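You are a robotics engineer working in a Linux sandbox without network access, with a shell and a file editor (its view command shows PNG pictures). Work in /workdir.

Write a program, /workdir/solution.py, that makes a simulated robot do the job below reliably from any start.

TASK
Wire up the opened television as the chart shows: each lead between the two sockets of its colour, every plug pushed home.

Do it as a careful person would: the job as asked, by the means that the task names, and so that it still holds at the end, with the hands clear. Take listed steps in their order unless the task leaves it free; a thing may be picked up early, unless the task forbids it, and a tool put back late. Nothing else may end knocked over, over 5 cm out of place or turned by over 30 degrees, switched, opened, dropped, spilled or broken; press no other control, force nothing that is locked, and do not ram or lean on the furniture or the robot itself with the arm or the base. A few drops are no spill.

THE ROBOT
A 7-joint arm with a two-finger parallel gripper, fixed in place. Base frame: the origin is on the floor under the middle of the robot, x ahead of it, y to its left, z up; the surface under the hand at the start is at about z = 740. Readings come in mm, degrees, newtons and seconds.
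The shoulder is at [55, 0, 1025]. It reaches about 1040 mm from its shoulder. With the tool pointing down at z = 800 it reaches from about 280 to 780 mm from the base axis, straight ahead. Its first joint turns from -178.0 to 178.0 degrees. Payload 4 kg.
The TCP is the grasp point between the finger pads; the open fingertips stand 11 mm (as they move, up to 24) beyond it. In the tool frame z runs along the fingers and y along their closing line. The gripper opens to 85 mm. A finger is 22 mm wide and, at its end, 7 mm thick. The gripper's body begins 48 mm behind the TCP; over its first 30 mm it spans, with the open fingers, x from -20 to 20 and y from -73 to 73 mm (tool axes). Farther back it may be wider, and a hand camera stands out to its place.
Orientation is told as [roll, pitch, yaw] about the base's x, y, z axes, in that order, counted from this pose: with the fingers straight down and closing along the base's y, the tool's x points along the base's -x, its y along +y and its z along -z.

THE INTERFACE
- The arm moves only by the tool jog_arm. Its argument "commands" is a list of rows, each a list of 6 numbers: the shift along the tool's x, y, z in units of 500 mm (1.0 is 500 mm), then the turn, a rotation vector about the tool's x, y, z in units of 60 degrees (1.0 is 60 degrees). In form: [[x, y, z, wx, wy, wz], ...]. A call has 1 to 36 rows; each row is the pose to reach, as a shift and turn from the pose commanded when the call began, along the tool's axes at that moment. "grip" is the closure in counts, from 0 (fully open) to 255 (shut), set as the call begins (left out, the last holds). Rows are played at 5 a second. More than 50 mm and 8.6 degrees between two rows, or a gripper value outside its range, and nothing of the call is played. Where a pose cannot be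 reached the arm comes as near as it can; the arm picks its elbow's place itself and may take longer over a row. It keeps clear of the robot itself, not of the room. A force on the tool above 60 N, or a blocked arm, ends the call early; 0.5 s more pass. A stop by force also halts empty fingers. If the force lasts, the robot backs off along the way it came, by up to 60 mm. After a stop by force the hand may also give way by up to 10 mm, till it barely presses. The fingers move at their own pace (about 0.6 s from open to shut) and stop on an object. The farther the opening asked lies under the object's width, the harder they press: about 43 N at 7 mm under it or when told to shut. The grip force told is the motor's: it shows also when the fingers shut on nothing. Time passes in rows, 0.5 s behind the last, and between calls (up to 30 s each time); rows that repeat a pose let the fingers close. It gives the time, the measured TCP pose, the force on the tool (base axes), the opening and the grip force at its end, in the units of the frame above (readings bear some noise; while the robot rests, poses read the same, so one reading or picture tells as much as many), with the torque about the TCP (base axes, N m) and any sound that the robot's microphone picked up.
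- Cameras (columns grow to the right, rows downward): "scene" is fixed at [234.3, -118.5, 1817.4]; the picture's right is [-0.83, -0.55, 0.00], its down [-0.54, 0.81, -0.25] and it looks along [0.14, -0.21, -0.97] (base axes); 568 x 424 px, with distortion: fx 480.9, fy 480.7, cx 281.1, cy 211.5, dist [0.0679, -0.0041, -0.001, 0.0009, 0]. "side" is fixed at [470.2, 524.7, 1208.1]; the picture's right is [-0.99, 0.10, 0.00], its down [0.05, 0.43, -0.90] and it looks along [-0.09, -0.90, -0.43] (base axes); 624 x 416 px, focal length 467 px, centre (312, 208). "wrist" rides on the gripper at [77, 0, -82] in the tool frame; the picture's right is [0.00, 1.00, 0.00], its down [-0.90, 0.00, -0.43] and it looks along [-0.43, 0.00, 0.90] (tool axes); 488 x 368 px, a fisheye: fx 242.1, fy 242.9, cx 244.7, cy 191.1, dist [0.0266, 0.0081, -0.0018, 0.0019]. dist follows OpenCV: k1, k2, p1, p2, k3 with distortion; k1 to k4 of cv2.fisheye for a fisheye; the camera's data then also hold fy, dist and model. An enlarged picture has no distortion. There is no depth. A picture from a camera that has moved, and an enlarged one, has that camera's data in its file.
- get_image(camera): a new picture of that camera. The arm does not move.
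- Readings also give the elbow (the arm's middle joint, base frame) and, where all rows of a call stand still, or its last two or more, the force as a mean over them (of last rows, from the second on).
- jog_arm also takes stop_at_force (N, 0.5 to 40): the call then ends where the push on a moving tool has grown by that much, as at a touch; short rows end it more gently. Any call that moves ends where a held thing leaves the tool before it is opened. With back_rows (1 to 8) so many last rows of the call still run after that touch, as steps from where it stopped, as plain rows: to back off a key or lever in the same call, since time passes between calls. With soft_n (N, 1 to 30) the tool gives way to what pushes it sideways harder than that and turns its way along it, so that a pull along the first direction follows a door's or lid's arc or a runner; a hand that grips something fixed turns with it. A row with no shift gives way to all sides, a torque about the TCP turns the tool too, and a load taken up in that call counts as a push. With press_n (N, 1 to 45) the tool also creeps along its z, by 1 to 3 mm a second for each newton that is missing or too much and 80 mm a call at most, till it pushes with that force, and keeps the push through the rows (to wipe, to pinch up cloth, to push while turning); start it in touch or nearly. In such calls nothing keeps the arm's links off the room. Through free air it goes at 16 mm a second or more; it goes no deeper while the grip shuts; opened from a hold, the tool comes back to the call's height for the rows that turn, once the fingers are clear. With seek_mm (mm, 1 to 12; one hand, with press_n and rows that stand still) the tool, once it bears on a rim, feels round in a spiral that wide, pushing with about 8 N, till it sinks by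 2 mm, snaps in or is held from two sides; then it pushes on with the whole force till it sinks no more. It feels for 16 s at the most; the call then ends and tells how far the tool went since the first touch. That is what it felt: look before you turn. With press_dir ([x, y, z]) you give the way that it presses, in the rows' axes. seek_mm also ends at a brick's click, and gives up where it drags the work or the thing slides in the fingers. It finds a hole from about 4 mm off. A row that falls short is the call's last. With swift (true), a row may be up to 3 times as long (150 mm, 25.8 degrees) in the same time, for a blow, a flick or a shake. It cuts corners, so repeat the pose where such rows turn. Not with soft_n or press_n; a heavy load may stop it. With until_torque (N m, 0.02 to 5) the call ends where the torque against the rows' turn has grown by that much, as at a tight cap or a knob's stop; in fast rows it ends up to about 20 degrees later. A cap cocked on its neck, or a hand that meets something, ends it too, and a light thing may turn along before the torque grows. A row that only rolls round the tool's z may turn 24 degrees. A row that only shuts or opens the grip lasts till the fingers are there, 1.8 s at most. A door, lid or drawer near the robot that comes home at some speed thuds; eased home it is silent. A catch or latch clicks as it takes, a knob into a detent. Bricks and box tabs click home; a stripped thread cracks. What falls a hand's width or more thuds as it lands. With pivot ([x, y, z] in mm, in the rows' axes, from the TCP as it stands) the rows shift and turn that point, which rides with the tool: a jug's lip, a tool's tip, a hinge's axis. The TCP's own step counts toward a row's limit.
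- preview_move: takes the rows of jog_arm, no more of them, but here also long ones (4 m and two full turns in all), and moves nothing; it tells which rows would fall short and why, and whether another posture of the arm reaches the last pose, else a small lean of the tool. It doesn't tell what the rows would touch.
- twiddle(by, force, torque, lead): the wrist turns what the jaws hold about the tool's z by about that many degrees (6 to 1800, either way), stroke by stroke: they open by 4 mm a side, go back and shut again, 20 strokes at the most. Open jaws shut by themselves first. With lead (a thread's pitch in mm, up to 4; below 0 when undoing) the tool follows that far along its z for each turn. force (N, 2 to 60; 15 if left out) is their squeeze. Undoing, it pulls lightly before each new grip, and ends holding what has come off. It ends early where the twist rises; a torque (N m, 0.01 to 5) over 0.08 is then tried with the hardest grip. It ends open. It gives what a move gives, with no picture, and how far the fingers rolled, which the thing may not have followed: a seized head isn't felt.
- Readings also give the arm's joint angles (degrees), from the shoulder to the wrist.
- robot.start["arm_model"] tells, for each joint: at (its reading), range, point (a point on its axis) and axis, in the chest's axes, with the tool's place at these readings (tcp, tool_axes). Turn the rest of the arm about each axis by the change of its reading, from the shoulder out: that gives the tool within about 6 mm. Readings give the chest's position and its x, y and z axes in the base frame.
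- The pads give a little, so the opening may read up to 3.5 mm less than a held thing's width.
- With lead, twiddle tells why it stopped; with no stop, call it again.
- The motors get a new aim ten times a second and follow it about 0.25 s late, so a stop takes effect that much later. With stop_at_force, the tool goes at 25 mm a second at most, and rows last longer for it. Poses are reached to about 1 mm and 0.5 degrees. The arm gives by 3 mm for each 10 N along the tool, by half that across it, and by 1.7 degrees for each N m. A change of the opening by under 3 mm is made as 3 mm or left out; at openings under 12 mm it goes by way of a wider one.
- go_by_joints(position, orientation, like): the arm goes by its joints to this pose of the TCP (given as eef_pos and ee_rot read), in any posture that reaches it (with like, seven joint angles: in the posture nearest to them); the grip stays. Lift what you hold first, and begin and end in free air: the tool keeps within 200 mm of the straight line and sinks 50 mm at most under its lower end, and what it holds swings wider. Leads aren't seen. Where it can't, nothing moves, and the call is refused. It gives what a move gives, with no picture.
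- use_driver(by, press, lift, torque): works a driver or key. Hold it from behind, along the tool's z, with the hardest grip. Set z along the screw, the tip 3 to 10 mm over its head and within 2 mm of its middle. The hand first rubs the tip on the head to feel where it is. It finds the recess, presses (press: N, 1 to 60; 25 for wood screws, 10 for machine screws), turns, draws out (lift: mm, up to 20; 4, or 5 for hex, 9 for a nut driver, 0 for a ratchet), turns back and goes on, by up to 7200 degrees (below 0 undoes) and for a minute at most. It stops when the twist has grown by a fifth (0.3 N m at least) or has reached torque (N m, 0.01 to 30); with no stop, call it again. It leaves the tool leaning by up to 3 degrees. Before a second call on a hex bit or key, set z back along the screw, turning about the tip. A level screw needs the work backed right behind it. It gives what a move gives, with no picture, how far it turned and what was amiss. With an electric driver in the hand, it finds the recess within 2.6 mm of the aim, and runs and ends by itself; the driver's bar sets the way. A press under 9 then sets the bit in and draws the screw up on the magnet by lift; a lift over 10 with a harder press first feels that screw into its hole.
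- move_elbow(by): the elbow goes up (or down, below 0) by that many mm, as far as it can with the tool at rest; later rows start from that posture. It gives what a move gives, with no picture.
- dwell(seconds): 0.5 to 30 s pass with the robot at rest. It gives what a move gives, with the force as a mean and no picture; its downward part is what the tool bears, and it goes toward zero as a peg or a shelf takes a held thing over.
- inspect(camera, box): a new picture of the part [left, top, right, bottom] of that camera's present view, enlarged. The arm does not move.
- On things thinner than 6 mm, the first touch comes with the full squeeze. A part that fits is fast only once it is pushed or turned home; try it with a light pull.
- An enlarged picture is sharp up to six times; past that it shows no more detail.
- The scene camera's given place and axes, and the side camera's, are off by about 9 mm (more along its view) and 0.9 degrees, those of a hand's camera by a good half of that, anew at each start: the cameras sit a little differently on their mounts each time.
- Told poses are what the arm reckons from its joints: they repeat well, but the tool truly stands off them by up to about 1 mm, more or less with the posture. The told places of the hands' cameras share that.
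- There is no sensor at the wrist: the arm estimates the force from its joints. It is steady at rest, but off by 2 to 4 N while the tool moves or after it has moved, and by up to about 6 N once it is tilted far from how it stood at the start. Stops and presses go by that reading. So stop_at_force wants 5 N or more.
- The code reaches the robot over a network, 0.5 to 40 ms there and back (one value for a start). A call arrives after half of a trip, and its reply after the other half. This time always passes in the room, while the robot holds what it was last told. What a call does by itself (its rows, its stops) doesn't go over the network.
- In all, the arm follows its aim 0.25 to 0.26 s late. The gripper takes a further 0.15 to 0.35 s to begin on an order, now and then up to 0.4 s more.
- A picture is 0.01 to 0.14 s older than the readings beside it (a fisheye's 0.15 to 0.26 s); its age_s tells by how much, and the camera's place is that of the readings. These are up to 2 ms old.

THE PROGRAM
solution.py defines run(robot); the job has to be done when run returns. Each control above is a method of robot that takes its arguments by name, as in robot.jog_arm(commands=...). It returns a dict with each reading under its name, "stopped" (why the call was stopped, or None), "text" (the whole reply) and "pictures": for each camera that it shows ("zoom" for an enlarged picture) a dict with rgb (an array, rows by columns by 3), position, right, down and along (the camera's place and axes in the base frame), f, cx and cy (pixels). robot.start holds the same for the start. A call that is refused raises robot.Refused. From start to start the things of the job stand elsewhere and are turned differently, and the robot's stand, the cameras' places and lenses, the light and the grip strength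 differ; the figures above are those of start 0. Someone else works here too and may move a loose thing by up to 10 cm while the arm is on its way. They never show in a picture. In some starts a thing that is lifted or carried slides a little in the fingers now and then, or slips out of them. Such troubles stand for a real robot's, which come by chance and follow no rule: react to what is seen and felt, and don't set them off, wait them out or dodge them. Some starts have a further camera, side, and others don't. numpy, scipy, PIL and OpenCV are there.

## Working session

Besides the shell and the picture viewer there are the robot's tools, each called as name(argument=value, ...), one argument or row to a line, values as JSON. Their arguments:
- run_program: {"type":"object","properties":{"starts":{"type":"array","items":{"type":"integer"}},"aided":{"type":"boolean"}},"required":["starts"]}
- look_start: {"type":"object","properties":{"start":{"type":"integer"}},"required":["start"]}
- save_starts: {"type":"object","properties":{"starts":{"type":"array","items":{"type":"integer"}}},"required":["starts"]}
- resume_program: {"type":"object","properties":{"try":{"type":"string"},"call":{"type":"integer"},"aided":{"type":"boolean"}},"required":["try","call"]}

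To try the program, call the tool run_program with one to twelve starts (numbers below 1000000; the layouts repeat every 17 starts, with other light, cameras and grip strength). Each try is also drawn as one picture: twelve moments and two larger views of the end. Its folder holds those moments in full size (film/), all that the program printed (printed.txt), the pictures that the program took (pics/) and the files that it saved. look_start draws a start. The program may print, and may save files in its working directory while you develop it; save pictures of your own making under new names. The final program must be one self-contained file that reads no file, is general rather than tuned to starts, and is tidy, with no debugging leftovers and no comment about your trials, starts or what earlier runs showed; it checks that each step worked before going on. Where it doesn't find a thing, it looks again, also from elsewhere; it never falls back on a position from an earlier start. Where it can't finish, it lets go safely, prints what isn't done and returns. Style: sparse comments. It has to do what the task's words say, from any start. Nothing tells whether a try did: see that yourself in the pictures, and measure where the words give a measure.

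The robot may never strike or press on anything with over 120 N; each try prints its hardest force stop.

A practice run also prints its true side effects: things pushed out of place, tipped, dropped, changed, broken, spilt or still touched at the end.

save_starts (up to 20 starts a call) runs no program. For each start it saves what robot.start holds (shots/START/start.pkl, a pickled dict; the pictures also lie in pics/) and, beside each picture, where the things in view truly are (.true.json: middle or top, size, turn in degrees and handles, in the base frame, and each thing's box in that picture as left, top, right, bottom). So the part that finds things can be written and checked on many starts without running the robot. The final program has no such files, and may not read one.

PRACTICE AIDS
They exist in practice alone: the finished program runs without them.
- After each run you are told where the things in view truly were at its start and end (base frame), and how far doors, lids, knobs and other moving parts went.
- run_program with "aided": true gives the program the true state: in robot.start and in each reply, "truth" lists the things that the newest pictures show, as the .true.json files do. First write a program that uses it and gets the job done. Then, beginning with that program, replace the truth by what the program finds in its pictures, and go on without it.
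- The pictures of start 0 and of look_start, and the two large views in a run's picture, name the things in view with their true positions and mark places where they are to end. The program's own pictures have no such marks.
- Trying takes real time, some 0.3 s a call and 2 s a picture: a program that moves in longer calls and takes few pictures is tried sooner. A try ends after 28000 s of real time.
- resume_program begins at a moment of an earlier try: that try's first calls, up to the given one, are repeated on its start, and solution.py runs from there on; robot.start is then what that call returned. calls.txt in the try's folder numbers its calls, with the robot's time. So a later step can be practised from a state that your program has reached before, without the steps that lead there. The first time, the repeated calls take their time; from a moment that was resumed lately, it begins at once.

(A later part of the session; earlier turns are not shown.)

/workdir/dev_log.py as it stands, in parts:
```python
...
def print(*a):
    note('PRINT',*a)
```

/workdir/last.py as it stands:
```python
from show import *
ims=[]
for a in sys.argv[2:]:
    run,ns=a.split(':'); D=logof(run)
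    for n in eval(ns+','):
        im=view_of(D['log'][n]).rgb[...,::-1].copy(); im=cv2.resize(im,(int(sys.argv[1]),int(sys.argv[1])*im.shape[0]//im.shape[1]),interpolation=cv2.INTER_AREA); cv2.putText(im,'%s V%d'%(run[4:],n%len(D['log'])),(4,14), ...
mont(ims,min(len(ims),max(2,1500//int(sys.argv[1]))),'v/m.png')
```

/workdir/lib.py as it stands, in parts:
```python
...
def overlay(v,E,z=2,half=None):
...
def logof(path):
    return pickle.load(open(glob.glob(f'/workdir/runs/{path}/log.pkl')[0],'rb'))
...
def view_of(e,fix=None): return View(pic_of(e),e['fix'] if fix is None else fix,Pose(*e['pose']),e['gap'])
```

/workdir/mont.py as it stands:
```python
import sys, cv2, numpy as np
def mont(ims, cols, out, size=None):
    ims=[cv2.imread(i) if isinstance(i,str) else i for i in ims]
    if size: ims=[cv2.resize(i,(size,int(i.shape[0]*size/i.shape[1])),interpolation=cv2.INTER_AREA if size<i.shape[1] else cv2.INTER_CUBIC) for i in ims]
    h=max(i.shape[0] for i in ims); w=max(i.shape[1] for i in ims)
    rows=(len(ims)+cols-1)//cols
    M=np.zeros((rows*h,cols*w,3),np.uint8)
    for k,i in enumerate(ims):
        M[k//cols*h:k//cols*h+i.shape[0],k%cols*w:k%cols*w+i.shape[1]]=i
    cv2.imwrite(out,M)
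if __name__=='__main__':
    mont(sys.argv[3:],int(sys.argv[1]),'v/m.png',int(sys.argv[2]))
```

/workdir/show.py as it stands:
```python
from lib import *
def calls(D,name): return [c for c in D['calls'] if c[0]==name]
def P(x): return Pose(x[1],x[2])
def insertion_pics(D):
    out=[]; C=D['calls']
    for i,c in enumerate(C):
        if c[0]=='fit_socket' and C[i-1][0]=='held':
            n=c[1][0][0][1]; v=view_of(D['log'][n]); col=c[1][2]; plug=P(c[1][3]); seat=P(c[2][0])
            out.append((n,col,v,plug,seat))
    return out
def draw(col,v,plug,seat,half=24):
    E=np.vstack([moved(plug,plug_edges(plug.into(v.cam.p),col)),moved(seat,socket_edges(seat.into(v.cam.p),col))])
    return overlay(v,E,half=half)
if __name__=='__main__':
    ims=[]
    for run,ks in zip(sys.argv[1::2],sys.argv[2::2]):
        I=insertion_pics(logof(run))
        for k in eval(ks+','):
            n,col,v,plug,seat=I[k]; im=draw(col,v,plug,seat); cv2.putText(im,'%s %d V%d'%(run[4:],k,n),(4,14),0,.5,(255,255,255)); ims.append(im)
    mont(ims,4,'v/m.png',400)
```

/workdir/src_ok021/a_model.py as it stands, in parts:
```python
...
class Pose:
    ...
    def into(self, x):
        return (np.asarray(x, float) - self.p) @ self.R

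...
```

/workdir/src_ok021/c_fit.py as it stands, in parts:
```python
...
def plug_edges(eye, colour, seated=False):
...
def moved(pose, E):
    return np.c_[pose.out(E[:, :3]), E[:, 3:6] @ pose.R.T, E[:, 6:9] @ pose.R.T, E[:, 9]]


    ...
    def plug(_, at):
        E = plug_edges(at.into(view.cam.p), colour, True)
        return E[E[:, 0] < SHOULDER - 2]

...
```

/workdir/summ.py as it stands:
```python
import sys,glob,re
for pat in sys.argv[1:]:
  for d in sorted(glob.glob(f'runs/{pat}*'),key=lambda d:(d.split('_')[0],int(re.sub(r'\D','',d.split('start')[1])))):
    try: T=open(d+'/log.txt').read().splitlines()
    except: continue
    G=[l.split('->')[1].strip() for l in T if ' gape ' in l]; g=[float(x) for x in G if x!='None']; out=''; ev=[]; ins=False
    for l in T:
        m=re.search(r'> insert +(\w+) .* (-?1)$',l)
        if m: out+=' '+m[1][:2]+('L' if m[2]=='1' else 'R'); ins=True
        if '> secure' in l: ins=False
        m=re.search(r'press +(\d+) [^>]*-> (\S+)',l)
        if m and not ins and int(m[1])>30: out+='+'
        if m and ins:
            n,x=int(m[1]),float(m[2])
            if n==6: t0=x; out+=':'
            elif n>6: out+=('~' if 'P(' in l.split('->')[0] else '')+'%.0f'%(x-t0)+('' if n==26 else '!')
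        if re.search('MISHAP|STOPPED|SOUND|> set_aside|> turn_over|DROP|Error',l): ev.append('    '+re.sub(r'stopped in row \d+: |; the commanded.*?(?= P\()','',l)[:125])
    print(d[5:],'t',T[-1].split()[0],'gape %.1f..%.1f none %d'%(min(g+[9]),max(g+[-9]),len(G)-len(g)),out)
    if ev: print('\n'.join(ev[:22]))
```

run_program(
  starts=[0,1,2,4],
)

```text
start 0: the program ran to its end; ended at 1091 s after 734 calls; force stops 0; side effects: none; picture: runs/022_start0/film.png
truly, at the start (base frame, mm): red lead middle [491.0, -131.0, 743.0]; red plug middle [418.0, -49.0, 746.0], turned 41.0 degrees; red plug middle [564.0, -215.0, 746.0], turned -139.0 degrees; green lead middle [648.0, -139.0, 743.0]; green plug middle [542.0, -110.0, 747.0], turned 76.0 degrees; green plug middle [753.0, -172.0, 746.0], turned -108.0 degrees; orange lead middle [567.0, -121.0, 743.0]; orange plug middle [489.0, -43.0, 746.0], turned 47.0 degrees; orange plug middle [643.0, -202.0, 746.0], turned -136.0 degrees; purple lead middle [615.0, -12.0, 743.0]; purple plug middle [526.0, 54.0, 746.0], turned 53.0 degrees; purple plug middle [702.0, -80.0, 746.0], turned -127.0 degrees; yellow lead middle [135.0, -487.0, 743.0]; yellow plug middle [58.0, -407.0, 746.0], turned 44.0 degrees; yellow plug middle [211.0, -568.0, 746.0], turned -136.0 degrees; blue lead middle [225.0, -567.0, 744.0]
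truly, at the end (base frame, mm): red lead middle [414.0, -399.0, 778.0]; red plug middle [345.0, -470.0, 785.0], turned 135.0 degrees; red plug middle [443.0, -318.0, 785.0], turned -45.0 degrees; green lead middle [296.0, -301.0, 777.0]; green plug middle [363.0, -237.0, 784.0], turned -44.0 degrees; green plug middle [211.0, -335.0, 784.0], turned 135.0 degrees; orange lead middle [439.0, -424.0, 778.0]; orange plug middle [372.0, -497.0, 785.0], turned 133.0 degrees; orange plug middle [470.0, -345.0, 785.0], turned -45.0 degrees; purple lead middle [307.0, -340.0, 776.0]; purple plug middle [395.0, -279.0, 780.0], turned -54.0 degrees; purple plug middle [292.0, -408.0, 784.0], turned -155.0 degrees; yellow lead middle [328.0, -381.0, 790.0]; yellow plug middle [402.0, -299.0, 778.0], turned -41.0 degrees; yellow plug middle [252.0, -459.0, 787.0], turned 135.0 degrees; blue lead middle [403.0, -398.0, 776.0]
10 home

start 1: the program ran to its end; ended at 896 s after 664 calls; force stops 1, the hardest at 70 N; side effects: none; picture: runs/022_start1/film.png
truly, at the start (base frame, mm): red lead middle [388.0, 223.0, 743.0]; red plug middle [277.0, 226.0, 746.0], turned 88.0 degrees; red plug middle [498.0, 219.0, 746.0], turned -92.0 degrees; green lead middle [424.0, 297.0, 743.0]; green plug middle [313.0, 293.0, 746.0], turned 92.0 degrees; green plug middle [534.0, 302.0, 746.0], turned -88.0 degrees; orange lead middle [479.0, 373.0, 743.0]; orange plug middle [376.0, 414.0, 746.0], turned 68.0 degrees; orange plug middle [581.0, 332.0, 746.0], turned -112.0 degrees; purple lead middle [409.0, 374.0, 744.0]; purple plug middle [299.0, 363.0, 746.0], turned 96.0 degrees; purple plug middle [519.0, 385.0, 747.0], turned -84.0 degrees;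 yellow lead middle [393.0, -349.0, 743.0]; yellow plug middle [282.0, -341.0, 746.0], turned 85.0 degrees; yellow plug middle [503.0, -361.0, 746.0], turned -99.0 degrees; blue lead middle [500.0, -408.0, 744.0]
truly, at the end (base frame, mm): red lead middle [438.0, -55.0, 780.0]; red plug middle [438.0, 38.0, 784.0], turned 1.0 degrees; red plug middle [476.0, -138.0, 785.0], turned -180.0 degrees; green lead middle [306.0, -51.0, 777.0]; green plug middle [324.0, 38.0, 785.0], turned 1.0 degrees; green plug middle [286.0, -138.0, 784.0], turned -179.0 degrees; orange lead middle [477.0, -58.0, 778.0]; orange plug middle [514.0, -138.0, 784.0], turned -179.0 degrees; orange plug middle [476.0, 38.0, 785.0], turned -1.0 degrees; purple lead middle [362.0, -67.0, 781.0]; purple plug middle [362.0, 38.0, 785.0], turned 0.0 degrees; purple plug middle [384.0, -169.0, 784.0], turned 99.0 degrees; yellow lead middle [420.0, -47.0, 777.0]; yellow plug middle [400.0, 38.0, 784.0], turned 1.0 degrees; yellow plug middle [400.0, -138.0, 784.0], turned 180.0 degrees; blue lead middle [470.0, -48.0, 790.0]
13 home

start 2: the program ran to its end; ended at 1298 s after 904 calls; force stops 0; side effects: none; picture: runs/022_start2/film.png
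truly, at the start (base frame, mm): red lead middle [500.0, -65.0, 743.0]; red plug middle [452.0, 34.0, 746.0], turned 31.0 degrees; red plug middle [531.0, -171.0, 747.0], turned -168.0 degrees; green lead middle [488.0, -61.0, 745.0]; green plug middle [388.0, -14.0, 746.0], turned 64.0 degrees; green plug middle [588.0, -110.0, 747.0], turned -116.0 degrees; orange lead middle [549.0, -158.0, 746.0]; orange plug middle [465.0, -87.0, 747.0], turned 52.0 degrees; orange plug middle [625.0, -238.0, 746.0], turned -139.0 degrees; purple lead middle [679.0, -54.0, 743.0]; purple plug middle [617.0, 37.0, 746.0], turned 34.0 degrees; purple plug middle [741.0, -146.0, 746.0], turned -146.0 degrees; yellow lead middle [81.0, -528.0, 743.0]; yellow plug middle [57.0, -420.0, 746.0], turned 12.0 degrees; yellow plug middle [103.0, -636.0, 746.0], turned -168.0 degrees; blue lead middle [192.0, -550.0, 743.0]
truly, at the end (base frame, mm): red lead middle [397.0, -344.0, 787.0]; red plug middle [325.0, -427.0, 777.0], turned 142.0 degrees; red plug middle [475.0, -267.0, 789.0], turned -47.0 degrees; green lead middle [253.0, -251.0, 780.0]; green plug middle [175.0, -300.0, 785.0], turned 135.0 degrees; green plug middle [327.0, -202.0, 785.0], turned -44.0 degrees; orange lead middle [368.0, -378.0, 777.0]; orange plug middle [337.0, -461.0, 785.0], turned 133.0 degrees; orange plug middle [434.0, -309.0, 784.0], turned -46.0 degrees; purple lead middle [288.0, -290.0, 777.0]; purple plug middle [354.0, -229.0, 784.0], turned -44.0 degrees; purple plug middle [202.0, -327.0, 785.0], turned 135.0 degrees; yellow lead middle [333.0, -331.0, 778.0]; yellow plug middle [381.0, -256.0, 784.0], turned -45.0 degrees; yellow plug middle [246.0, -367.0, 781.0], turned 111.0 degrees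; blue lead middle [376.0, -385.0, 781.0]
10 home

start 4: the program ran to its end; ended at 1142 s after 829 calls; force stops 0; side effects: none; picture: runs/022_start4/film.png
truly, at the start (base frame, mm): red lead middle [498.0, -195.0, 743.0]; red plug middle [426.0, -111.0, 746.0], turned 40.0 degrees; red plug middle [569.0, -279.0, 746.0], turned -140.0 degrees; green lead middle [580.0, -171.0, 744.0]; green plug middle [488.0, -110.0, 747.0], turned 59.0 degrees; green plug middle [671.0, -234.0, 746.0], turned -125.0 degrees; orange lead middle [526.0, -37.0, 743.0]; orange plug middle [464.0, 55.0, 746.0], turned 34.0 degrees; orange plug middle [588.0, -128.0, 746.0], turned -146.0 degrees; purple lead middle [503.0, -106.0, 743.0]; purple plug middle [442.0, -14.0, 746.0], turned 33.0 degrees; purple plug middle [561.0, -200.0, 746.0], turned -148.0 degrees; yellow lead middle [104.0, -579.0, 743.0]; yellow plug middle [48.0, -483.0, 746.0], turned 30.0 degrees; yellow plug middle [159.0, -675.0, 746.0], turned -150.0 degrees; blue lead middle [179.0, -605.0, 743.0]
truly, at the end (base frame, mm): red lead middle [342.0, -399.0, 777.0]; red plug middle [274.0, -470.0, 785.0], turned 135.0 degrees; red plug middle [372.0, -318.0, 784.0], turned -45.0 degrees; green lead middle [206.0, -273.0, 777.0]; green plug middle [140.0, -335.0, 784.0], turned 136.0 degrees; green plug middle [292.0, -237.0, 785.0], turned -45.0 degrees; orange lead middle [368.0, -427.0, 778.0]; orange plug middle [399.0, -345.0, 785.0], turned -45.0 degrees; orange plug middle [301.0, -497.0, 784.0], turned 135.0 degrees; purple lead middle [232.0, -330.0, 777.0]; purple plug middle [319.0, -264.0, 784.0], turned -45.0 degrees; purple plug middle [149.0, -400.0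, 783.0], turned 137.0 degrees; yellow lead middle [264.0, -344.0, 775.0]; yellow plug middle [223.0, -415.0, 790.0], turned 135.0 degrees; yellow plug middle [345.0, -291.0, 785.0], turned -46.0 degrees; blue lead middle [338.0, -409.0, 779.0]
12 home
```

```bash
cd /workdir && sed -i 's/ev\[:14\]/ev[:22]/' summ.py && python3 summ.py 022; python3 last.py 700 022_start0:-1 022_start1:-1 022_start2:-1 022_start4:-1
```

```text
022_start0 t 1086 gape -0.5..2.1 none 0  grL:6 grR:4~4 orR:6 orL:3~3:2~4~4!:0~0~-0!:7 whL:7 whR:3~3:4~4~3!:2~1~4!:2~3~3!:4~3~3!:0~-0~5!+ yeL blL:6 blR:6 reR:1~8 reL:1~2:1~1~3!:1~0~0!:1~0~0!:1~0~0!:1~1~1! reL:2~6
       60 #36 DROP purple lay 11 18 [-37.  32. 145.]
       64 #39 MISHAP lay the purple plug was lost or caught on the way
       94 #56 DROP red lay 10 17 [ 76. -32. 145.]
       97 #59 MISHAP lay the red plug was lost or caught on the way
      200 #126 DROP orange lay 8 16 [  0. 148. 245.]
      203 #129 MISHAP lay the orange plug was lost or caught on the way
      502 #332 > set_aside  yellow P(57.92 -407.41 746.97|133.6 -0.8 0.8) P(7.44 -0.00 -23.84|0.0 -0.0 1.0) A(170, 4)
      524 #348 DROP blue lift 9 21 [  -2. -252.  109.]
      528 #351 MISHAP lift the blue plug was lost or caught on the way
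      546 #366 DROP yellow lift 5 18 [-136. -271.   66.]
      549 #369 MISHAP lift the yellow plug was lost or caught on the way
      580 #387 STOPPED the force on the tool changed by as much as was asked P(399.80 -307.10 808.60|44.9 -0.3 -0.1) gap 16.0 F [
      580 #387 MISHAP insert the yellow plug was lost or caught on the way
      581 #388 STOPPED the force on the tool changed by as much as was asked P(400.20 -307.00 808.60|45.0 -0.3 -0.1) gap 16.0 F [
      599 #401 > set_aside  blue P(138.57 -491.61 746.37|141.8 1.0 -0.6) P(7.73 -0.00 -24.60|0.0 0.1 1.0) []
      740 #494 MISHAP take the fingers did not close on the red plug
      752 #505 MISHAP take the fingers did not close on the red plug
      769 #518 MISHAP take the fingers did not close on the red plug
      786 #531 MISHAP take the fingers did not close on the red plug
      819 #551 MISHAP measure the yellow plug is not where it was seen
      917 #607 MISHAP take the fingers did not close on the red plug
     1026 #684 MISHAP insert the red plug does not go in
022_start1 t 892 gape -0.6..2.5 none 0  orR:7 orL:7 grL:6 grR:2~7 yeL:7 yeR:6 blL:7 blR:1~7 whL:7 whR:6+ reR:7 reL:2~3:7 puL:7+
       56 #35 DROP red lift 14 18 [ 20. 271. 176.]
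       59 #38 MISHAP lift the red plug was lost or caught on the way
       87 #56 DROP purple lay 1 18 [-39. -66. 234.]
       91 #59 MISHAP lay the purple plug was lost or caught on the way
      222 #148 DROP green take 6 10 [-83. -93.  55.]
      226 #151 MISHAP finish the green plug was lost or caught on the way
      278 #190 DROP red lay 9 16 [ 19. 124. 245.]
      282 #193 MISHAP lay the red plug was lost or caught on the way
      316 #212 DROP red lay 3 18 [ 76.  67. 211.]
      320 #215 MISHAP lay the red plug was lost or caught on the way
      661 #453 MISHAP take the fingers did not close on the purple plug
      681 #469 STOPPED the force on the tool passed its limit at 70 N (the readings are from after the stop) P(327.80 -151.00 807
      681 #469 MISHAP lift the purple plug was lost or caught on the way
      732 #505 MISHAP take there is no room for the fingers beside the purple plug
      740 #513 MISHAP take there is no room for the fingers beside the purple plug
      748 #521 MISHAP take there is no room for the fingers beside the purple plug
      755 #529 MISHAP take there is no room for the fingers beside the purple plug
      763 #537 MISHAP take there is no room for the fingers beside the purple plug
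      771 #545 MISHAP take there is no room for the fingers beside the purple plug
      779 #553 MISHAP take there is no room for the fingers beside the purple plug
      787 #561 MISHAP take there is no room for the fingers beside the purple plug
      796 #569 MISHAP take there is no room for the fingers beside the purple plug
022_start2 t 1294 gape -0.4..0.6 none 1  orR:7 orL:3~7 reR whL:7 whR:5 yeL:7 yeR:7 blL:6 blR grL:6 grR:6 puL:7 puR:6 yeR
       57 #35 DROP purple lay 12 19 [ 42.  68. 245.]
       61 #38 MISHAP lay the purple plug was lost or caught on the way
       81 #53 DROP green lift 7 18 [-129.  277.   94.]
       84 #56 MISHAP lift the green plug was lost or caught on the way
      142 #96 DROP orange take 6 9 [100.  87.  55.]
      145 #99 MISHAP finish the orange plug was lost or caught on the way
      202 #140 DROP green lay 6 18 [-76. -26. 194.]
      206 #143 MISHAP lay the green plug was lost or caught on the way
      238 #161 STOPPED the force on the tool changed by as much as was asked P(328.10 -417.60 808.90|-135.2 -3.1 0.2) gap 20.4 F 
      238 #161 MISHAP insert the red plug was lost or caught on the way
      240 #162 STOPPED the force on the tool changed by as much as was asked P(328.10 -418.00 808.90|-135.2 -3.1 0.2) gap 20.4 F 
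      266 #180 DROP yellow lift 9 18 [ -65. -287.  118.]
      269 #183 MISHAP lift the yellow plug was lost or caught on the way
      422 #295 > set_aside  blue P(122.81 -463.54 745.94|128.8 -0.2 2.0) P(7.20 0.00 -23.98|-0.0 0.1 5.0) []
      486 #337 STOPPED the force on the tool changed by as much as was asked P(299.00 -390.80 806.40|-134.8 1.1 0.1) gap 20.0 F [
      486 #337 MISHAP insert the blue plug was lost or caught on the way
      488 #338 STOPPED the force on the tool changed by as much as was asked P(299.30 -390.40 806.40|-134.8 1.1 0.1) gap 20.0 F [
      496 #346 MISHAP measure the blue plug is not where it was seen
      510 #357 STOPPED the force on the tool changed by as much as was asked P(275.60 -381.00 816.70|-161.2 13.7 12.1) gap 27.6 F
      510 #357 MISHAP take the fingers met something beside the blue plug
      518 #365 MISHAP measure the blue plug is not where it was seen
      533 #376 STOPPED the force on the tool changed by as much as was asked P(274.10 -380.40 816.90|-162.4 15.6 13.6) gap 27.6 F
022_start4 t 1138 gape -0.5..2.8 none 1  reR:4~7 reL:6 orR:2~7 orL:6 grL:6 grR:6 puL:6 whL:6 whR:6 yeL:6 yeR:1~3:0~1~1!:2~2~4!+ blL:6 blR:7
      248 #163 DROP green take 4 9 [-74. -99.  56.]
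      252 #166 MISHAP finish the green plug was lost or caught on the way
      265 #179 DROP green take 3 9 [ -86. -113.   52.]
      268 #182 MISHAP finish the green plug was lost or caught on the way
      312 #219 DROP purple lift 7 18 [-90. 344.  94.]
      315 #222 MISHAP lift the purple plug was lost or caught on the way
      372 #263 DROP purple take 5 8 [-53. -90.  54.]
      376 #266 MISHAP finish the purple plug was lost or caught on the way
      383 #274 MISHAP measure the purple plug is not where it was seen
      394 #282 MISHAP take there is no room for the fingers beside the purple plug
      401 #290 MISHAP measure the purple plug is not where it was seen
      412 #299 MISHAP take there is no room for the fingers beside the purple plug
      426 #310 MISHAP take there is no room for the fingers beside the purple plug
      442 #320 MISHAP locate the free end of the purple lead is not to be seen
      457 #330 MISHAP locate the free end of the purple lead is not to be seen
      471 #339 MISHAP locate the free end of the purple lead is not to be seen
      500 #357 DROP yellow lay 3 11 [  25. -220.  245.]
      503 #360 MISHAP lay the yellow plug was lost or caught on the way
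      695 #492 MISHAP secure the yellow plug is not home
      702 #500 MISHAP measure the yellow plug is not where it was seen
      713 #509 MISHAP measure the yellow plug is not where it was seen
      722 #517 MISHAP measure the yellow plug is not where it was seen
```

View /workdir/v/m.png

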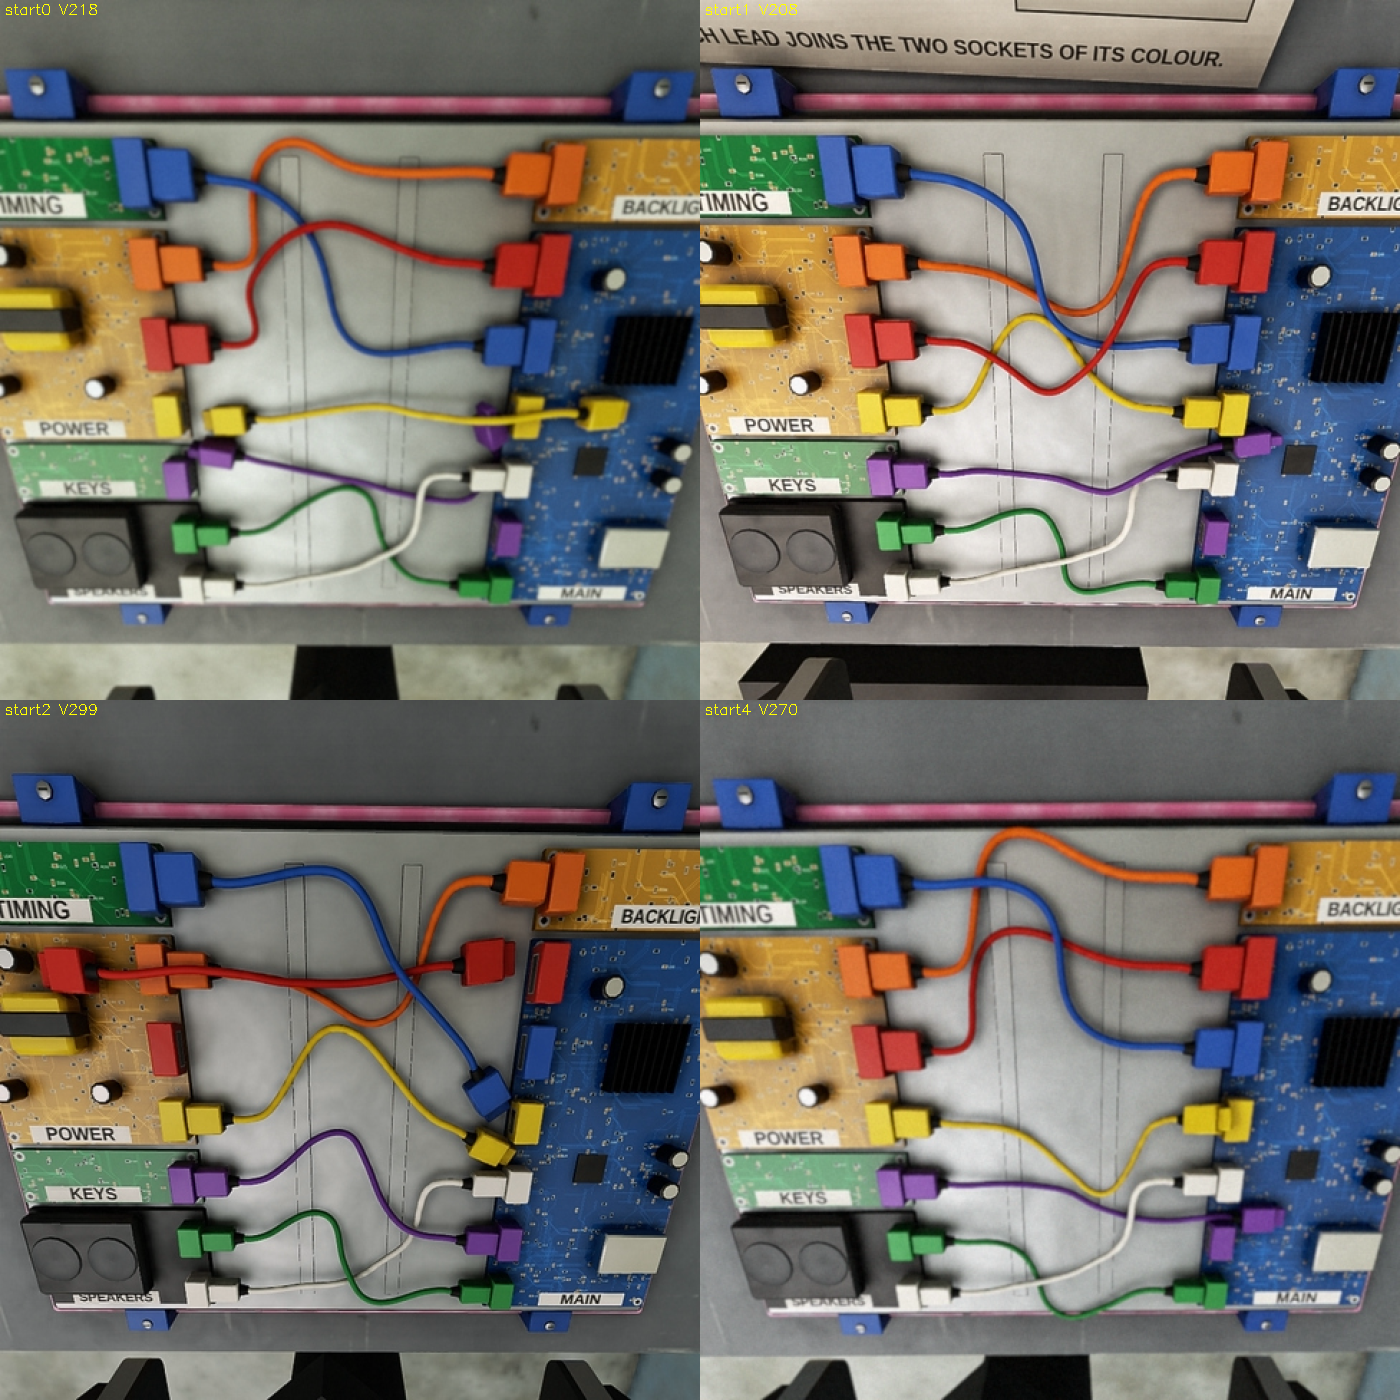

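```bash
cd /workdir && grep -E "survey|DROP|MISHAP|measure|  take" runs/022_start0/log.txt | cut -c1-210 | awk 'NR<14 || ($1>700 && $1<940)' | head -70; cat show.py
```

```text
   29 #21 > survey  [[50, 400], [270, 240], -29.50] [red, blue, orange, yellow, purple, green, white]
   36 #23    survey -> [L(red cov0.0 cl1.22 [[563.0, -215.0]]), L(orange cov0.0 cl1.24 [[642.0, -202.0]]), L(purple cov0.0 cl1.82 [[701.0, -80.0], [528.0, 53.0]]), L(green cov0.0 cl1.89 [[752.0, -172.0], [543.0
   36 #23 > measure  purple P(528.45 52.53 747.38|136.0 0.0 0.0) 12
   43 #29    measure -> P(526.13 54.57 747.30|142.6 -0.3 -0.5) 
   48 #32    take -> P(7.68 0.00 -19.11|0.0 -0.2 0.0) F[ 0.8 -0.4  1.2] gap 16.0 P(532.50 50.20 766.40|142.8 -0.1 -0.7) j3 10
   60 #36 DROP purple lay 11 18 [-37.  32. 145.]
   64 #39 MISHAP lay the purple plug was lost or caught on the way
   67 #41 > survey  [[50, 400], [270, 240], -29.50] [red, blue, orange, yellow, green, white, purple]
   70 #43    survey -> [L(red cov0.0 cl1.81 [[564.0, -215.0], [419.0, -49.0]]), L(orange cov0.0 cl1.28 [[642.0, -202.0]]), L(green cov0.0 cl1.95 [[752.0, -171.0], [544.0, -110.0]])] 
   70 #43 > measure  red P(419.44 -49.49 747.38|128.0 0.0 0.0) 12
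   77 #49    measure -> P(417.72 -48.37 746.29|131.3 -1.1 -0.5) 
   82 #52    take -> P(6.61 0.00 -20.31|0.0 -0.2 0.0) F[ 1.8 -0.5  2.7] gap 20.0 P(422.60 -53.30 766.50|131.5 -0.9 -0.4) j3 8
   94 #56 DROP red lay 10 17 [ 76. -32. 145.]
  725 #484 > measure  red P(500.52 -313.10 793.86|45.1 -0.0 0.0) 20
  734 #491    measure -> P(494.28 -319.76 801.70|63.8 -8.4 -33.7) 
  740 #494 MISHAP take the fingers did not close on the red plug
  742 #496 > measure  red P(500.52 -313.10 793.86|45.1 -0.0 0.0) 20
  747 #502    measure -> P(494.24 -319.68 801.83|63.8 -9.5 -30.2) 
  752 #505 MISHAP take the fingers did not close on the red plug
  755 #507 > survey  [[0, 0], [230, 260], 8] [red]
  758 #509    survey -> [L(red cov0.0 cl1.28 [[498.0, -318.0]])] 
  758 #509 > measure  red P(497.76 -318.11 784.86|64.0 0.0 0.0) 20
  764 #515    measure -> P(494.06 -319.55 802.26|64.7 -9.8 -30.3) 
  769 #518 MISHAP take the fingers did not close on the red plug
  772 #520 > survey  [[0, 0], [230, 260], 8] [red]
  775 #522    survey -> [L(red cov0.0 cl1.30 [[498.0, -318.0]])] 
  775 #522 > measure  red P(497.76 -317.99 784.86|64.0 0.0 0.0) 20
  781 #528    measure -> P(493.44 -319.44 803.16|65.4 -10.5 -24.0) 
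  786 #531 MISHAP take the fingers did not close on the red plug
  789 #533 > survey  [[0, 0], [230, 260], 8] [purple, yellow]
  792 #535    survey -> [L(purple cov0.0 cl0.59 [[289.0, -405.0]]), L(yellow cov0.0 cl0.87 [[397.0, -297.0]])] 
  792 #535 > survey  [[50, -400], [270, 240], -29.50] [purple, yellow]
  796 #537    survey -> [] 
  796 #537 > survey  [[50, 400], [270, 240], -29.50] [purple, yellow]
  801 #539    survey -> [] 
  801 #539 > survey  [[100, 620], [300, 260], -29.50] [purple, yellow]
  803 #541    survey -> [] 
  803 #541 > survey  [[100, -620], [300, 260], -29.50] [purple, yellow]
  808 #543    survey -> [] 
  808 #543 > survey  [[0, 0], [230, 260], 8] [purple, yellow]
  812 #545    survey -> [L(yellow cov0.0 cl0.87 [[397.0, -297.0]])] 
  812 #545 > measure  yellow P(396.84 -297.02 784.86|-136.0 0.0 0.0) 20
  819 #551 MISHAP measure the yellow plug is not where it was seen
  822 #553 > survey  [[0, 0], [230, 260], 8] [purple, yellow]
  826 #555    survey -> [L(yellow cov1.0 cl0.73 [[397.0, -297.0], [282.0, -426.0]])] 
  826 #555 > survey  [[50, -400], [270, 240], -29.50] [purple, yellow]
  830 #557    survey -> [] 
  830 #557 > survey  [[50, 400], [270, 240], -29.50] [purple, yellow]
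  834 #559    survey -> [] 
  834 #559 > survey  [[100, 620], [300, 260], -29.50] [purple, yellow]
  836 #561    survey -> [] 
  836 #561 > survey  [[100, -620], [300, 260], -29.50] [purple, yellow]
  842 #563    survey -> [] 
  842 #563 > survey  [[0, 0], [230, 260], 8] [purple, yellow]
  846 #566    survey -> [L(yellow cov0.0 cl0.73 [[253.0, -460.0]])] 
  846 #566 > survey  [[50, -400], [270, 240], -29.50] [purple, yellow]
  850 #568    survey -> [] 
  850 #568 > survey  [[50, 400], [270, 240], -29.50] [purple, yellow]
  855 #570    survey -> [] 
  855 #570 > survey  [[100, 620], [300, 260], -29.50] [purple, yellow]
  856 #572    survey -> [] 
  856 #572 > survey  [[100, -620], [300, 260], -29.50] [purple, yellow]
  862 #574    survey -> [] 
  862 #574 > survey  [[0, 0], [230, 260], 8] [purple, yellow]
  866 #577    survey -> [L(purple cov0.0 cl0.55 [[289.0, -405.0]]), L(yellow cov1.0 cl0.73 [[281.0, -426.0], [397.0, -297.0]])] 
  866 #577 > survey  [[50, -400], [270, 240], -29.50] [purple, yellow]
  870 #579    survey -> [] 
  870 #579 > survey  [[50, 400], [270, 240], -29.50] [purple, yellow]
  876 #582    survey -> [] 
  876 #582 > survey  [[100, 620], [300, 260], -29.50] [purple, yellow]
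from lib import *
def calls(D,name): return [c for c in D['calls'] if c[0]==name]
def P(x): return Pose(x[1],x[2])
def insertion_pics(D):
    out=[]; C=D['calls']
    for i,c in enumerate(C):
        if c[0]=='fit_socket' and C[i-1][0]=='held':
            n=c[1][0][0][1]; v=view_of(D['log'][n]); col=c[1][2]; plug=P(c[1][3]); seat=P(c[2][0])
            out.append((n,col,v,plug,seat))
    return out
def draw(col,v,plug,seat,half=24):
    E=np.vstack([moved(plug,plug_edges(plug.into(v.cam.p),col)),moved(seat,socket_edges(seat.into(v.cam.p),col))])
    return overlay(v,E,half=half)
if __name__=='__main__':
    ims=[]
    for run,ks in zip(sys.argv[1::2],sys.argv[2::2]):
        I=insertion_pics(logof(run))
        for k in eval(ks+','):
            n,col,v,plug,seat=I[k]; im=draw(col,v,plug,seat); cv2.putText(im,'%s %d V%d'%(run[4:],k,n),(4,14),0,.5,(255,255,255)); ims.append(im)
    mont(ims,4,'v/m.png',400)
```

```bash
cd /workdir && cat lib.py; for s in 0 1 2 4; do echo == $s; grep -nE "survey -> |> survey|DROP" runs/022_start$s/log.txt | grep -A1 "\[0, 0\]" | head -4 | cut -c1-200; done; python3 - <<'E'
from lib import *
for s in (0,1,2,4):
    D=logof(f'022_start{s}')
    print(s,[(i) for i,l in enumerate(D['log']) if l['tag']=='survey' and np.linalg.norm((l['point']-D['tv'][0])[:2])<5][:12])
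E
```

```text
import glob, pickle, time, json, sys
exec(''.join(open(f).read() for f in sorted(glob.glob('/workdir/src/[a-y]_*.py'))))
from mont import mont
np.set_printoptions(precision=2,suppress=True,linewidth=150)
def overlay(v,E,z=2,half=None):
    uv=v.project(E[:,:3]); im=v.rgb[...,::-1]
    if half:
        c=np.round(uv.mean(0)).astype(int); half=int(half*v.scale(E[0,:3])); z=180/half
        M=np.array([[z,0,-(c[0]-half)*z],[0,z,-(c[1]-half)*z]]); im=cv2.warpAffine(im,M,(360,360),flags=cv2.INTER_CUBIC); q=uv*z+M[:,2]
    else:
        im=cv2.resize(im,None,fx=z,fy=z,interpolation=cv2.INTER_CUBIC); q=(uv+0.5)*z-0.5
    for p,k in zip(q,E[:,9]): cv2.circle(im,tuple(np.round(p*16).astype(int)),14,[(0,255,0),(255,255,0),(255,0,255)][int(k)],-1,cv2.LINE_AA,4)
    return im
def load(run): return pickle.load(open(glob.glob(f'/workdir/runs/{run}*/log.pkl')[0],'rb'))
def hand_of(pose): return Pose(pose[0],Rotation.from_euler('xyz',pose[1],degrees=True).as_matrix())
def logof(path):
    return pickle.load(open(glob.glob(f'/workdir/runs/{path}/log.pkl')[0],'rb'))
def pic_of(e):
    p=dict(e['pic'])
    if p['rgb'].ndim<3: p['rgb']=cv2.imdecode(p['rgb'],1)
    return p
def view_of(e,fix=None): return View(pic_of(e),e['fix'] if fix is None else fix,Pose(*e['pose']),e['gap'])
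== 0
377:  683 #457 > survey  [[0, 0], [230, 260], 8] [red, purple, yellow]
378:  686 #459    survey -> [L(red cov1.0 cl1.51 [[423.0, -307.0], [356.0, -463.0]]), L(yellow cov0.0 cl0.87 [[397.0, -296.0]])] 
421:  755 #507 > survey  [[0, 0], [230, 260], 8] [red]
422:  758 #509    survey -> [L(red cov0.0 cl1.28 [[498.0, -318.0]])] 
== 1
308:  566 #383 > survey  [[0, 0], [230, 260], 8] [purple, red]
309:  569 #385    survey -> [L(purple cov1.0 cl1.53 [[351.0, -21.0], [426.0, -162.0]]), L(red cov0.0 cl1.31 [[476.0, -122.0]])] 
361:  645 #441 > survey  [[0, 0], [230, 260], 8] [purple]
362:  650 #444    survey -> [L(purple cov0.0 cl1.26 [[351.0, -21.0]])] 
== 2
275:  496 #346 > survey  [[0, 0], [230, 260], 8] [blue]
276:  501 #349    survey -> [L(blue cov0.0 cl1.33 [[278.0, -390.0]])] 
289:  518 #365 > survey  [[0, 0], [230, 260], 8] [blue]
290:  523 #368    survey -> [L(blue cov0.0 cl1.11 [[278.0, -390.0]])] 
== 4
216:  383 #274 > survey  [[0, 0], [230, 260], 8] [purple]
217:  388 #276    survey -> [L(purple cov0.0 cl1.22 [[148.0, -395.0]])] 
229:  401 #290 > survey  [[0, 0], [230, 260], 8] [purple]
230:  406 #293    survey -> [L(purple cov0.0 cl0.99 [[149.0, -395.0]])] 
0 [127, 141, 145, 149, 154, 158, 163, 168, 173, 178, 182, 200]
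1 [112, 129, 133, 138]
2 [103, 110, 114, 120, 135, 139, 143, 158, 163, 167, 172, 176]
4 [82, 89, 93, 97, 100, 103, 150, 157, 161, 165, 169, 188]
```

```bash
cd /workdir && grep -nE "measure ->|> measure" runs/022_start0/log.txt | sed -n 1,200p | awk '$2>680 && $2<740' | cut -c1-150; python3 - <<'E'
from lib import *
for s,rng in ((0,range(126,146)),(1,range(128,146)),(2,range(100,116)),(4,range(76,90))):
    D=logof(f'022_start{s}'); print(s,[(i,D['log'][i]['tag'][:4]) for i in rng])
E
python3 last.py 500 022_start0:127,135,137 022_start1:112,133,138 022_start2:103,105 022_start4:82
```

```text
380:  686 #459 > measure  red P(355.83 -462.56 784.85|-136.0 0.0 0.0) 20
381:  693 #465    measure -> P(353.72 -465.21 779.19|-138.1 0.0 16.6) 
403:  725 #484 > measure  red P(500.52 -313.10 793.86|45.1 -0.0 0.0) 20
404:  734 #491    measure -> P(494.28 -319.76 801.70|63.8 -8.4 -33.7) 
0 [(126, 'surv'), (127, 'surv'), (128, 'meas'), (129, 'meas'), (130, 'meas'), (131, 'take'), (132, 'inse'), (133, 'inse'), (134, 'secu'), (135, 'meas'), (136, 'meas'), (137, 'meas'), (138, 'meas'), (139, 'meas'), (140, 'meas'), (141, 'surv'), (142, 'meas'), (143, 'meas'), (144, 'meas'), (145, 'surv')]
1 [(128, 'secu'), (129, 'surv'), (130, 'meas'), (131, 'meas'), (132, 'meas'), (133, 'surv'), (134, 'meas'), (135, 'meas'), (136, 'meas'), (137, 'take'), (138, 'surv'), (139, 'meas'), (140, 'meas'), (141, 'meas'), (142, 'take'), (143, 'inse'), (144, 'inse'), (145, 'secu')]
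2 [(100, 'meas'), (101, 'meas'), (102, 'meas'), (103, 'surv'), (104, 'meas'), (105, 'meas'), (106, 'meas'), (107, 'meas'), (108, 'meas'), (109, 'meas'), (110, 'surv'), (111, 'meas'), (112, 'meas'), (113, 'meas'), (114, 'surv'), (115, 'meas')]
4 [(76, 'meas'), (77, 'meas'), (78, 'take'), (79, 'meas'), (80, 'meas'), (81, 'meas'), (82, 'surv'), (83, 'meas'), (84, 'meas'), (85, 'meas'), (86, 'meas'), (87, 'meas'), (88, 'meas'), (89, 'surv')]
```

View /workdir/v/m.png

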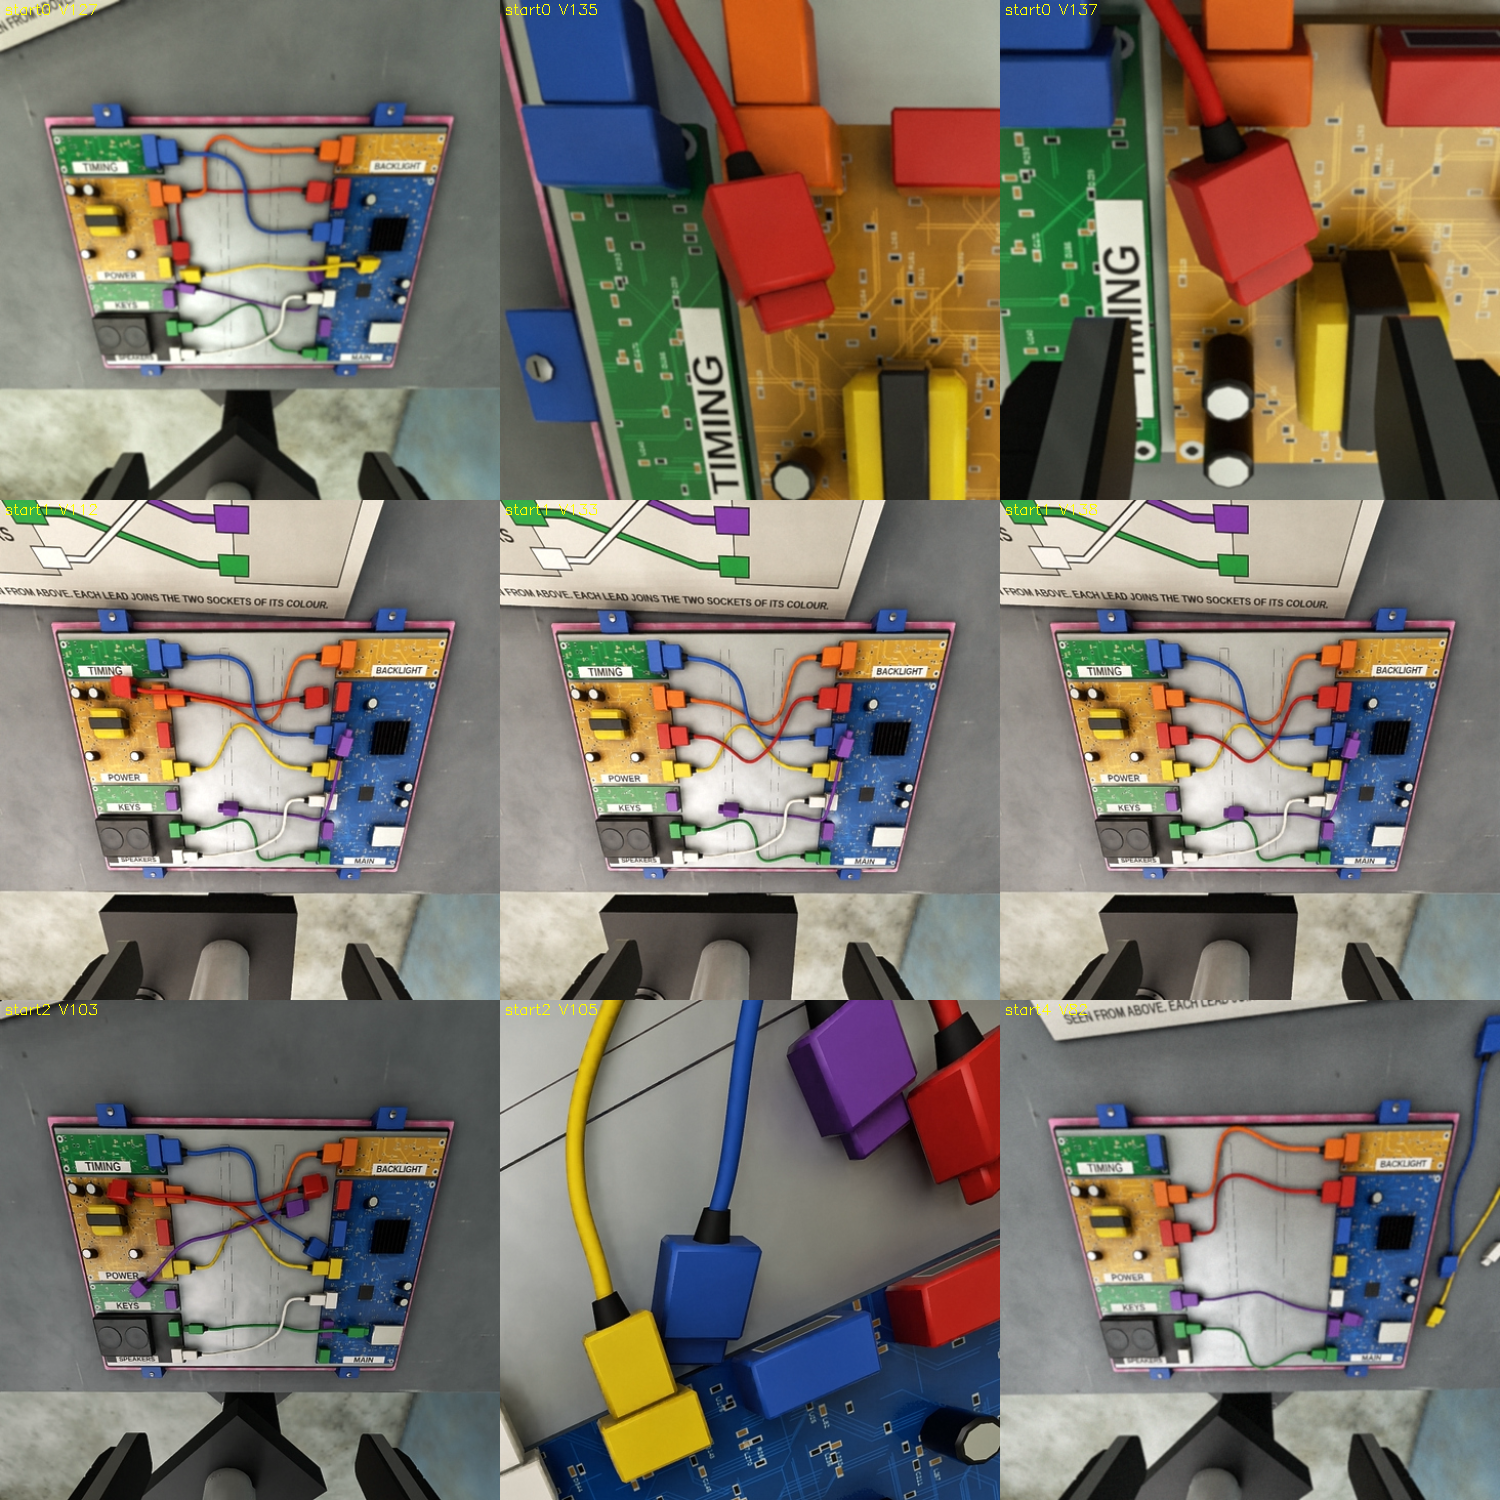

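```bash
cd /workdir && awk '$1>=575 && $1<=705' runs/022_start4/log.txt | grep -v fit_held | cut -c1-190 | tail -48
```

```text
  621 #439 > finish  yellow
  621 #439 > locate  -1 yellow
  621 #439 > measure  yellow P(189.10 -447.23 794.13|-135.0 0.0 0.0) 20
  631 #446    measure -> P(191.37 -448.95 793.15|-134.7 7.2 4.1) 
  631 #446    locate -> P(191.37 -448.95 793.15|-134.7 7.2 4.1) 
  631 #446 > take  yellow P(191.37 -448.95 793.15|-134.7 7.2 4.1) G(2.1 P(193.95 -444.39 812.90|-134.7 7.2 4.1) o28)
  635 #449    take -> P(7.25 0.00 -18.41|0.0 -0.3 0.0) F[-0.7  1.4  0.7] gap 16.0 P(193.80 -444.60 812.30|-134.8 7.5 4.1) j3 -43
  635 #450    held  yellow P(7.25 0.00 -18.41|0.0 -0.3 0.0) -> P(7.32 0.12 -18.36|-0.0 0.1 -0.0) 
  637 #451 > insert  yellow P(7.32 0.12 -18.36|-0.0 0.1 -0.0) -1
  639 #453    held  yellow P(7.32 0.12 -18.36|-0.0 0.1 -0.0) V139 -> P(10.07 0.41 -15.94|-0.0 10.6 -0.0) 
  639 #453    fit_socket -> [P(220.13 -416.18 784.64|-135.0 0.0 0.0), 0.45] 
  642 #455    press 6 5 -> 114.79 F[5.1 4.5 2.3] gap 16.0 P(236.50 -398.70 795.80|-134.4 -9.4 -0.3) j3 -28
  644 #456    press 26 6 -> 115.43 F[18.5 18.8  3.4] gap 16.0 P(236.10 -399.20 795.70|-134.2 -8.7 -0.1) j3 -29
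  647 #457    press 26 4 P(23.33 0.40 -18.43|-0.0 10.6 -0.0) -> 118.19 F[16.2 20.9  6.1] gap 16.0 P(234.50 -401.50 795.70|-134.0 -9.9 0.0) j3 -27
  648 #458    press 2 4 -> 118.05 F[1.2 1.3 3.6] gap 16.0 P(234.20 -401.00 796.00|-134.6 -10.9 0.0) j3 -26
  648 #459    held  yellow P(10.07 0.41 -15.94|-0.0 10.6 -0.0) -> P(10.06 0.29 -15.94|-0.0 0.4 -0.0) 
  651 #462    held  yellow P(14.07 0.43 -20.44|-0.0 10.6 -0.0) V141 -> P(13.93 0.69 -20.58|-0.0 0.3 -0.0) 
  651 #462    fit_socket -> [P(220.05 -416.54 785.10|-135.0 0.0 0.0), 0.55] 
  654 #464    press 6 5 -> 122.57 F[-0.1  1.   2. ] gap 16.0 P(231.30 -404.50 805.70|-135.1 -0.5 0.2) j3 -35
  656 #465    press 26 6 -> 123.07 F[15.8 22.1  6.4] gap 16.0 P(230.90 -404.80 806.20|-134.3 1.0 -0.1) j3 -37
  659 #466    press 26 4 P(27.43 0.68 -20.65|-0.0 0.3 -0.0) -> 123.14 F[15.6 21.2 -0.2] gap 16.0 P(230.90 -404.90 804.30|-134.3 0.2 0.1) j3 -36
  662 #467    press 33 4 P(27.43 0.68 -20.65|-0.0 0.3 -0.0) -> 123.91 F[22.2 22.8  0.1] gap 16.0 P(230.40 -405.50 802.60|-134.2 -0.5 -0.1) j3 -35
  663 #468    press 2 4 -> 123.14 F[ 0.7  1.2 -0.8] gap 16.0 P(230.90 -404.90 804.10|-135.1 -2.3 0.2) j3 -33
  663 #469    held  yellow P(13.93 0.69 -20.58|-0.0 0.3 -0.0) -> P(13.62 0.60 -20.85|-0.0 -4.4 -0.0) 
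  665 #472    held  yellow P(9.93 0.66 -16.07|-0.0 0.3 -0.0) V143 -> P(10.34 0.85 -15.71|-0.0 -7.1 -0.0) 
  665 #472    fit_socket -> [P(220.13 -416.44 784.96|-135.0 0.0 0.0), 0.63] 
  668 #474    press 6 5 -> 124.34 F[3.5 4.7 1.2] gap 16.0 P(229.60 -405.30 804.70|-135.0 7.5 0.0) j3 -40
  670 #475    press 26 6 -> 126.25 F[16.3 21.   6. ] gap 16.0 P(228.30 -406.70 806.00|-134.4 8.7 -0.3) j3 -41
  673 #476    press 26 4 P(23.73 0.84 -14.04|-0.0 -7.1 -0.0) -> 126.53 F[15.7 21.2  6.7] gap 16.0 P(228.20 -407.00 804.20|-134.5 7.5 -0.4) j3 -40
  676 #477    press 33 4 P(23.73 0.84 -14.04|-0.0 -7.1 -0.0) -> 128.37 F[24.4 22.1 -0.4] gap 16.0 P(227.00 -408.40 801.50|-134.5 7.3 -0.5) j3 -39
  677 #478    press 2 4 -> 127.94 F[1.9 1.  0.9] gap 16.0 P(227.20 -408.00 803.20|-135.1 5.4 0.2) j3 -38
  677 #479    held  yellow P(10.34 0.85 -15.71|-0.0 -7.1 -0.0) -> P(10.06 0.88 -15.96|-0.0 -19.3 -0.0) 
  680 #481 > secure  -1 yellow
  682 #483    fit_joint -> 2.75 
  682 #483    gape  -1 yellow -> 2.75 
  682 #483 > take  yellow P(222.15 -414.17 784.53|-135.0 0.0 0.0) G(0.4 P(227.45 -408.86 803.53|-135.0 0.0 0.0) o28)
  686 #486    take -> P(7.61 -0.00 -18.93|0.0 -0.3 0.0) F[0.4 1.7 1.1] gap 16.0 P(227.60 -409.00 803.50|-134.9 0.3 0.2) j3 -35
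  689 #487    press 33 5 P(21.11 0.00 -18.86|0.0 -0.3 0.0) -> 129.36 F[21.7 24.5  0.8] gap 16.0 P(227.20 -410.00 801.60|-134.0 1.1 -0.1) j3 -36
  691 #488    press 2 4 -> 129.08 F[ 0.9  3.8 -2.4] gap 16.0 P(227.70 -410.10 802.90|-134.9 -0.6 0.2) j3 -34
  695 #492    gape  -1 yellow -> None 
  695 #492 MISHAP secure the yellow plug is not home
  695 #492 PRINT Trying again: the yellow plug is not home
  695 #492 > put_down 
  698 #494 > finish  yellow
  698 #494 > locate  -1 yellow
  698 #494 > measure  yellow P(189.10 -447.23 794.13|-135.0 0.0 0.0) 20
  702 #500 MISHAP measure the yellow plug is not where it was seen
  702 #500 > survey  [[0, 0], [230, 260], 8] [yellow]
```

```bash
cd /workdir && cat > heldpics.py <<'E'
from show import *
run=sys.argv[1]; D=logof(run); ns=eval(sys.argv[2]+','); ims=[]
for c in D['calls']:
    if c[0]=='fit_held' and c[1][0][1] in ns:
        n=c[1][0][1]; v=view_of(D['log'][n]); col=c[1][2]; plug=v.hand*P(c[2][0]); 
        E=moved(plug,plug_edges(plug.into(v.cam.p),col,len(c[1])>4 and c[1][4]))
        im=overlay(v,E,half=27); cv2.putText(im,'V%d a%.2f'%(n,c[2][1]),(4,14),0,.5,(255,255,255)); ims.append(im)
mont(ims,3,'v/m.png',480)
E
python3 heldpics.py 022_start4 138,139,140,141,142,143
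```

```text
(no output)
```

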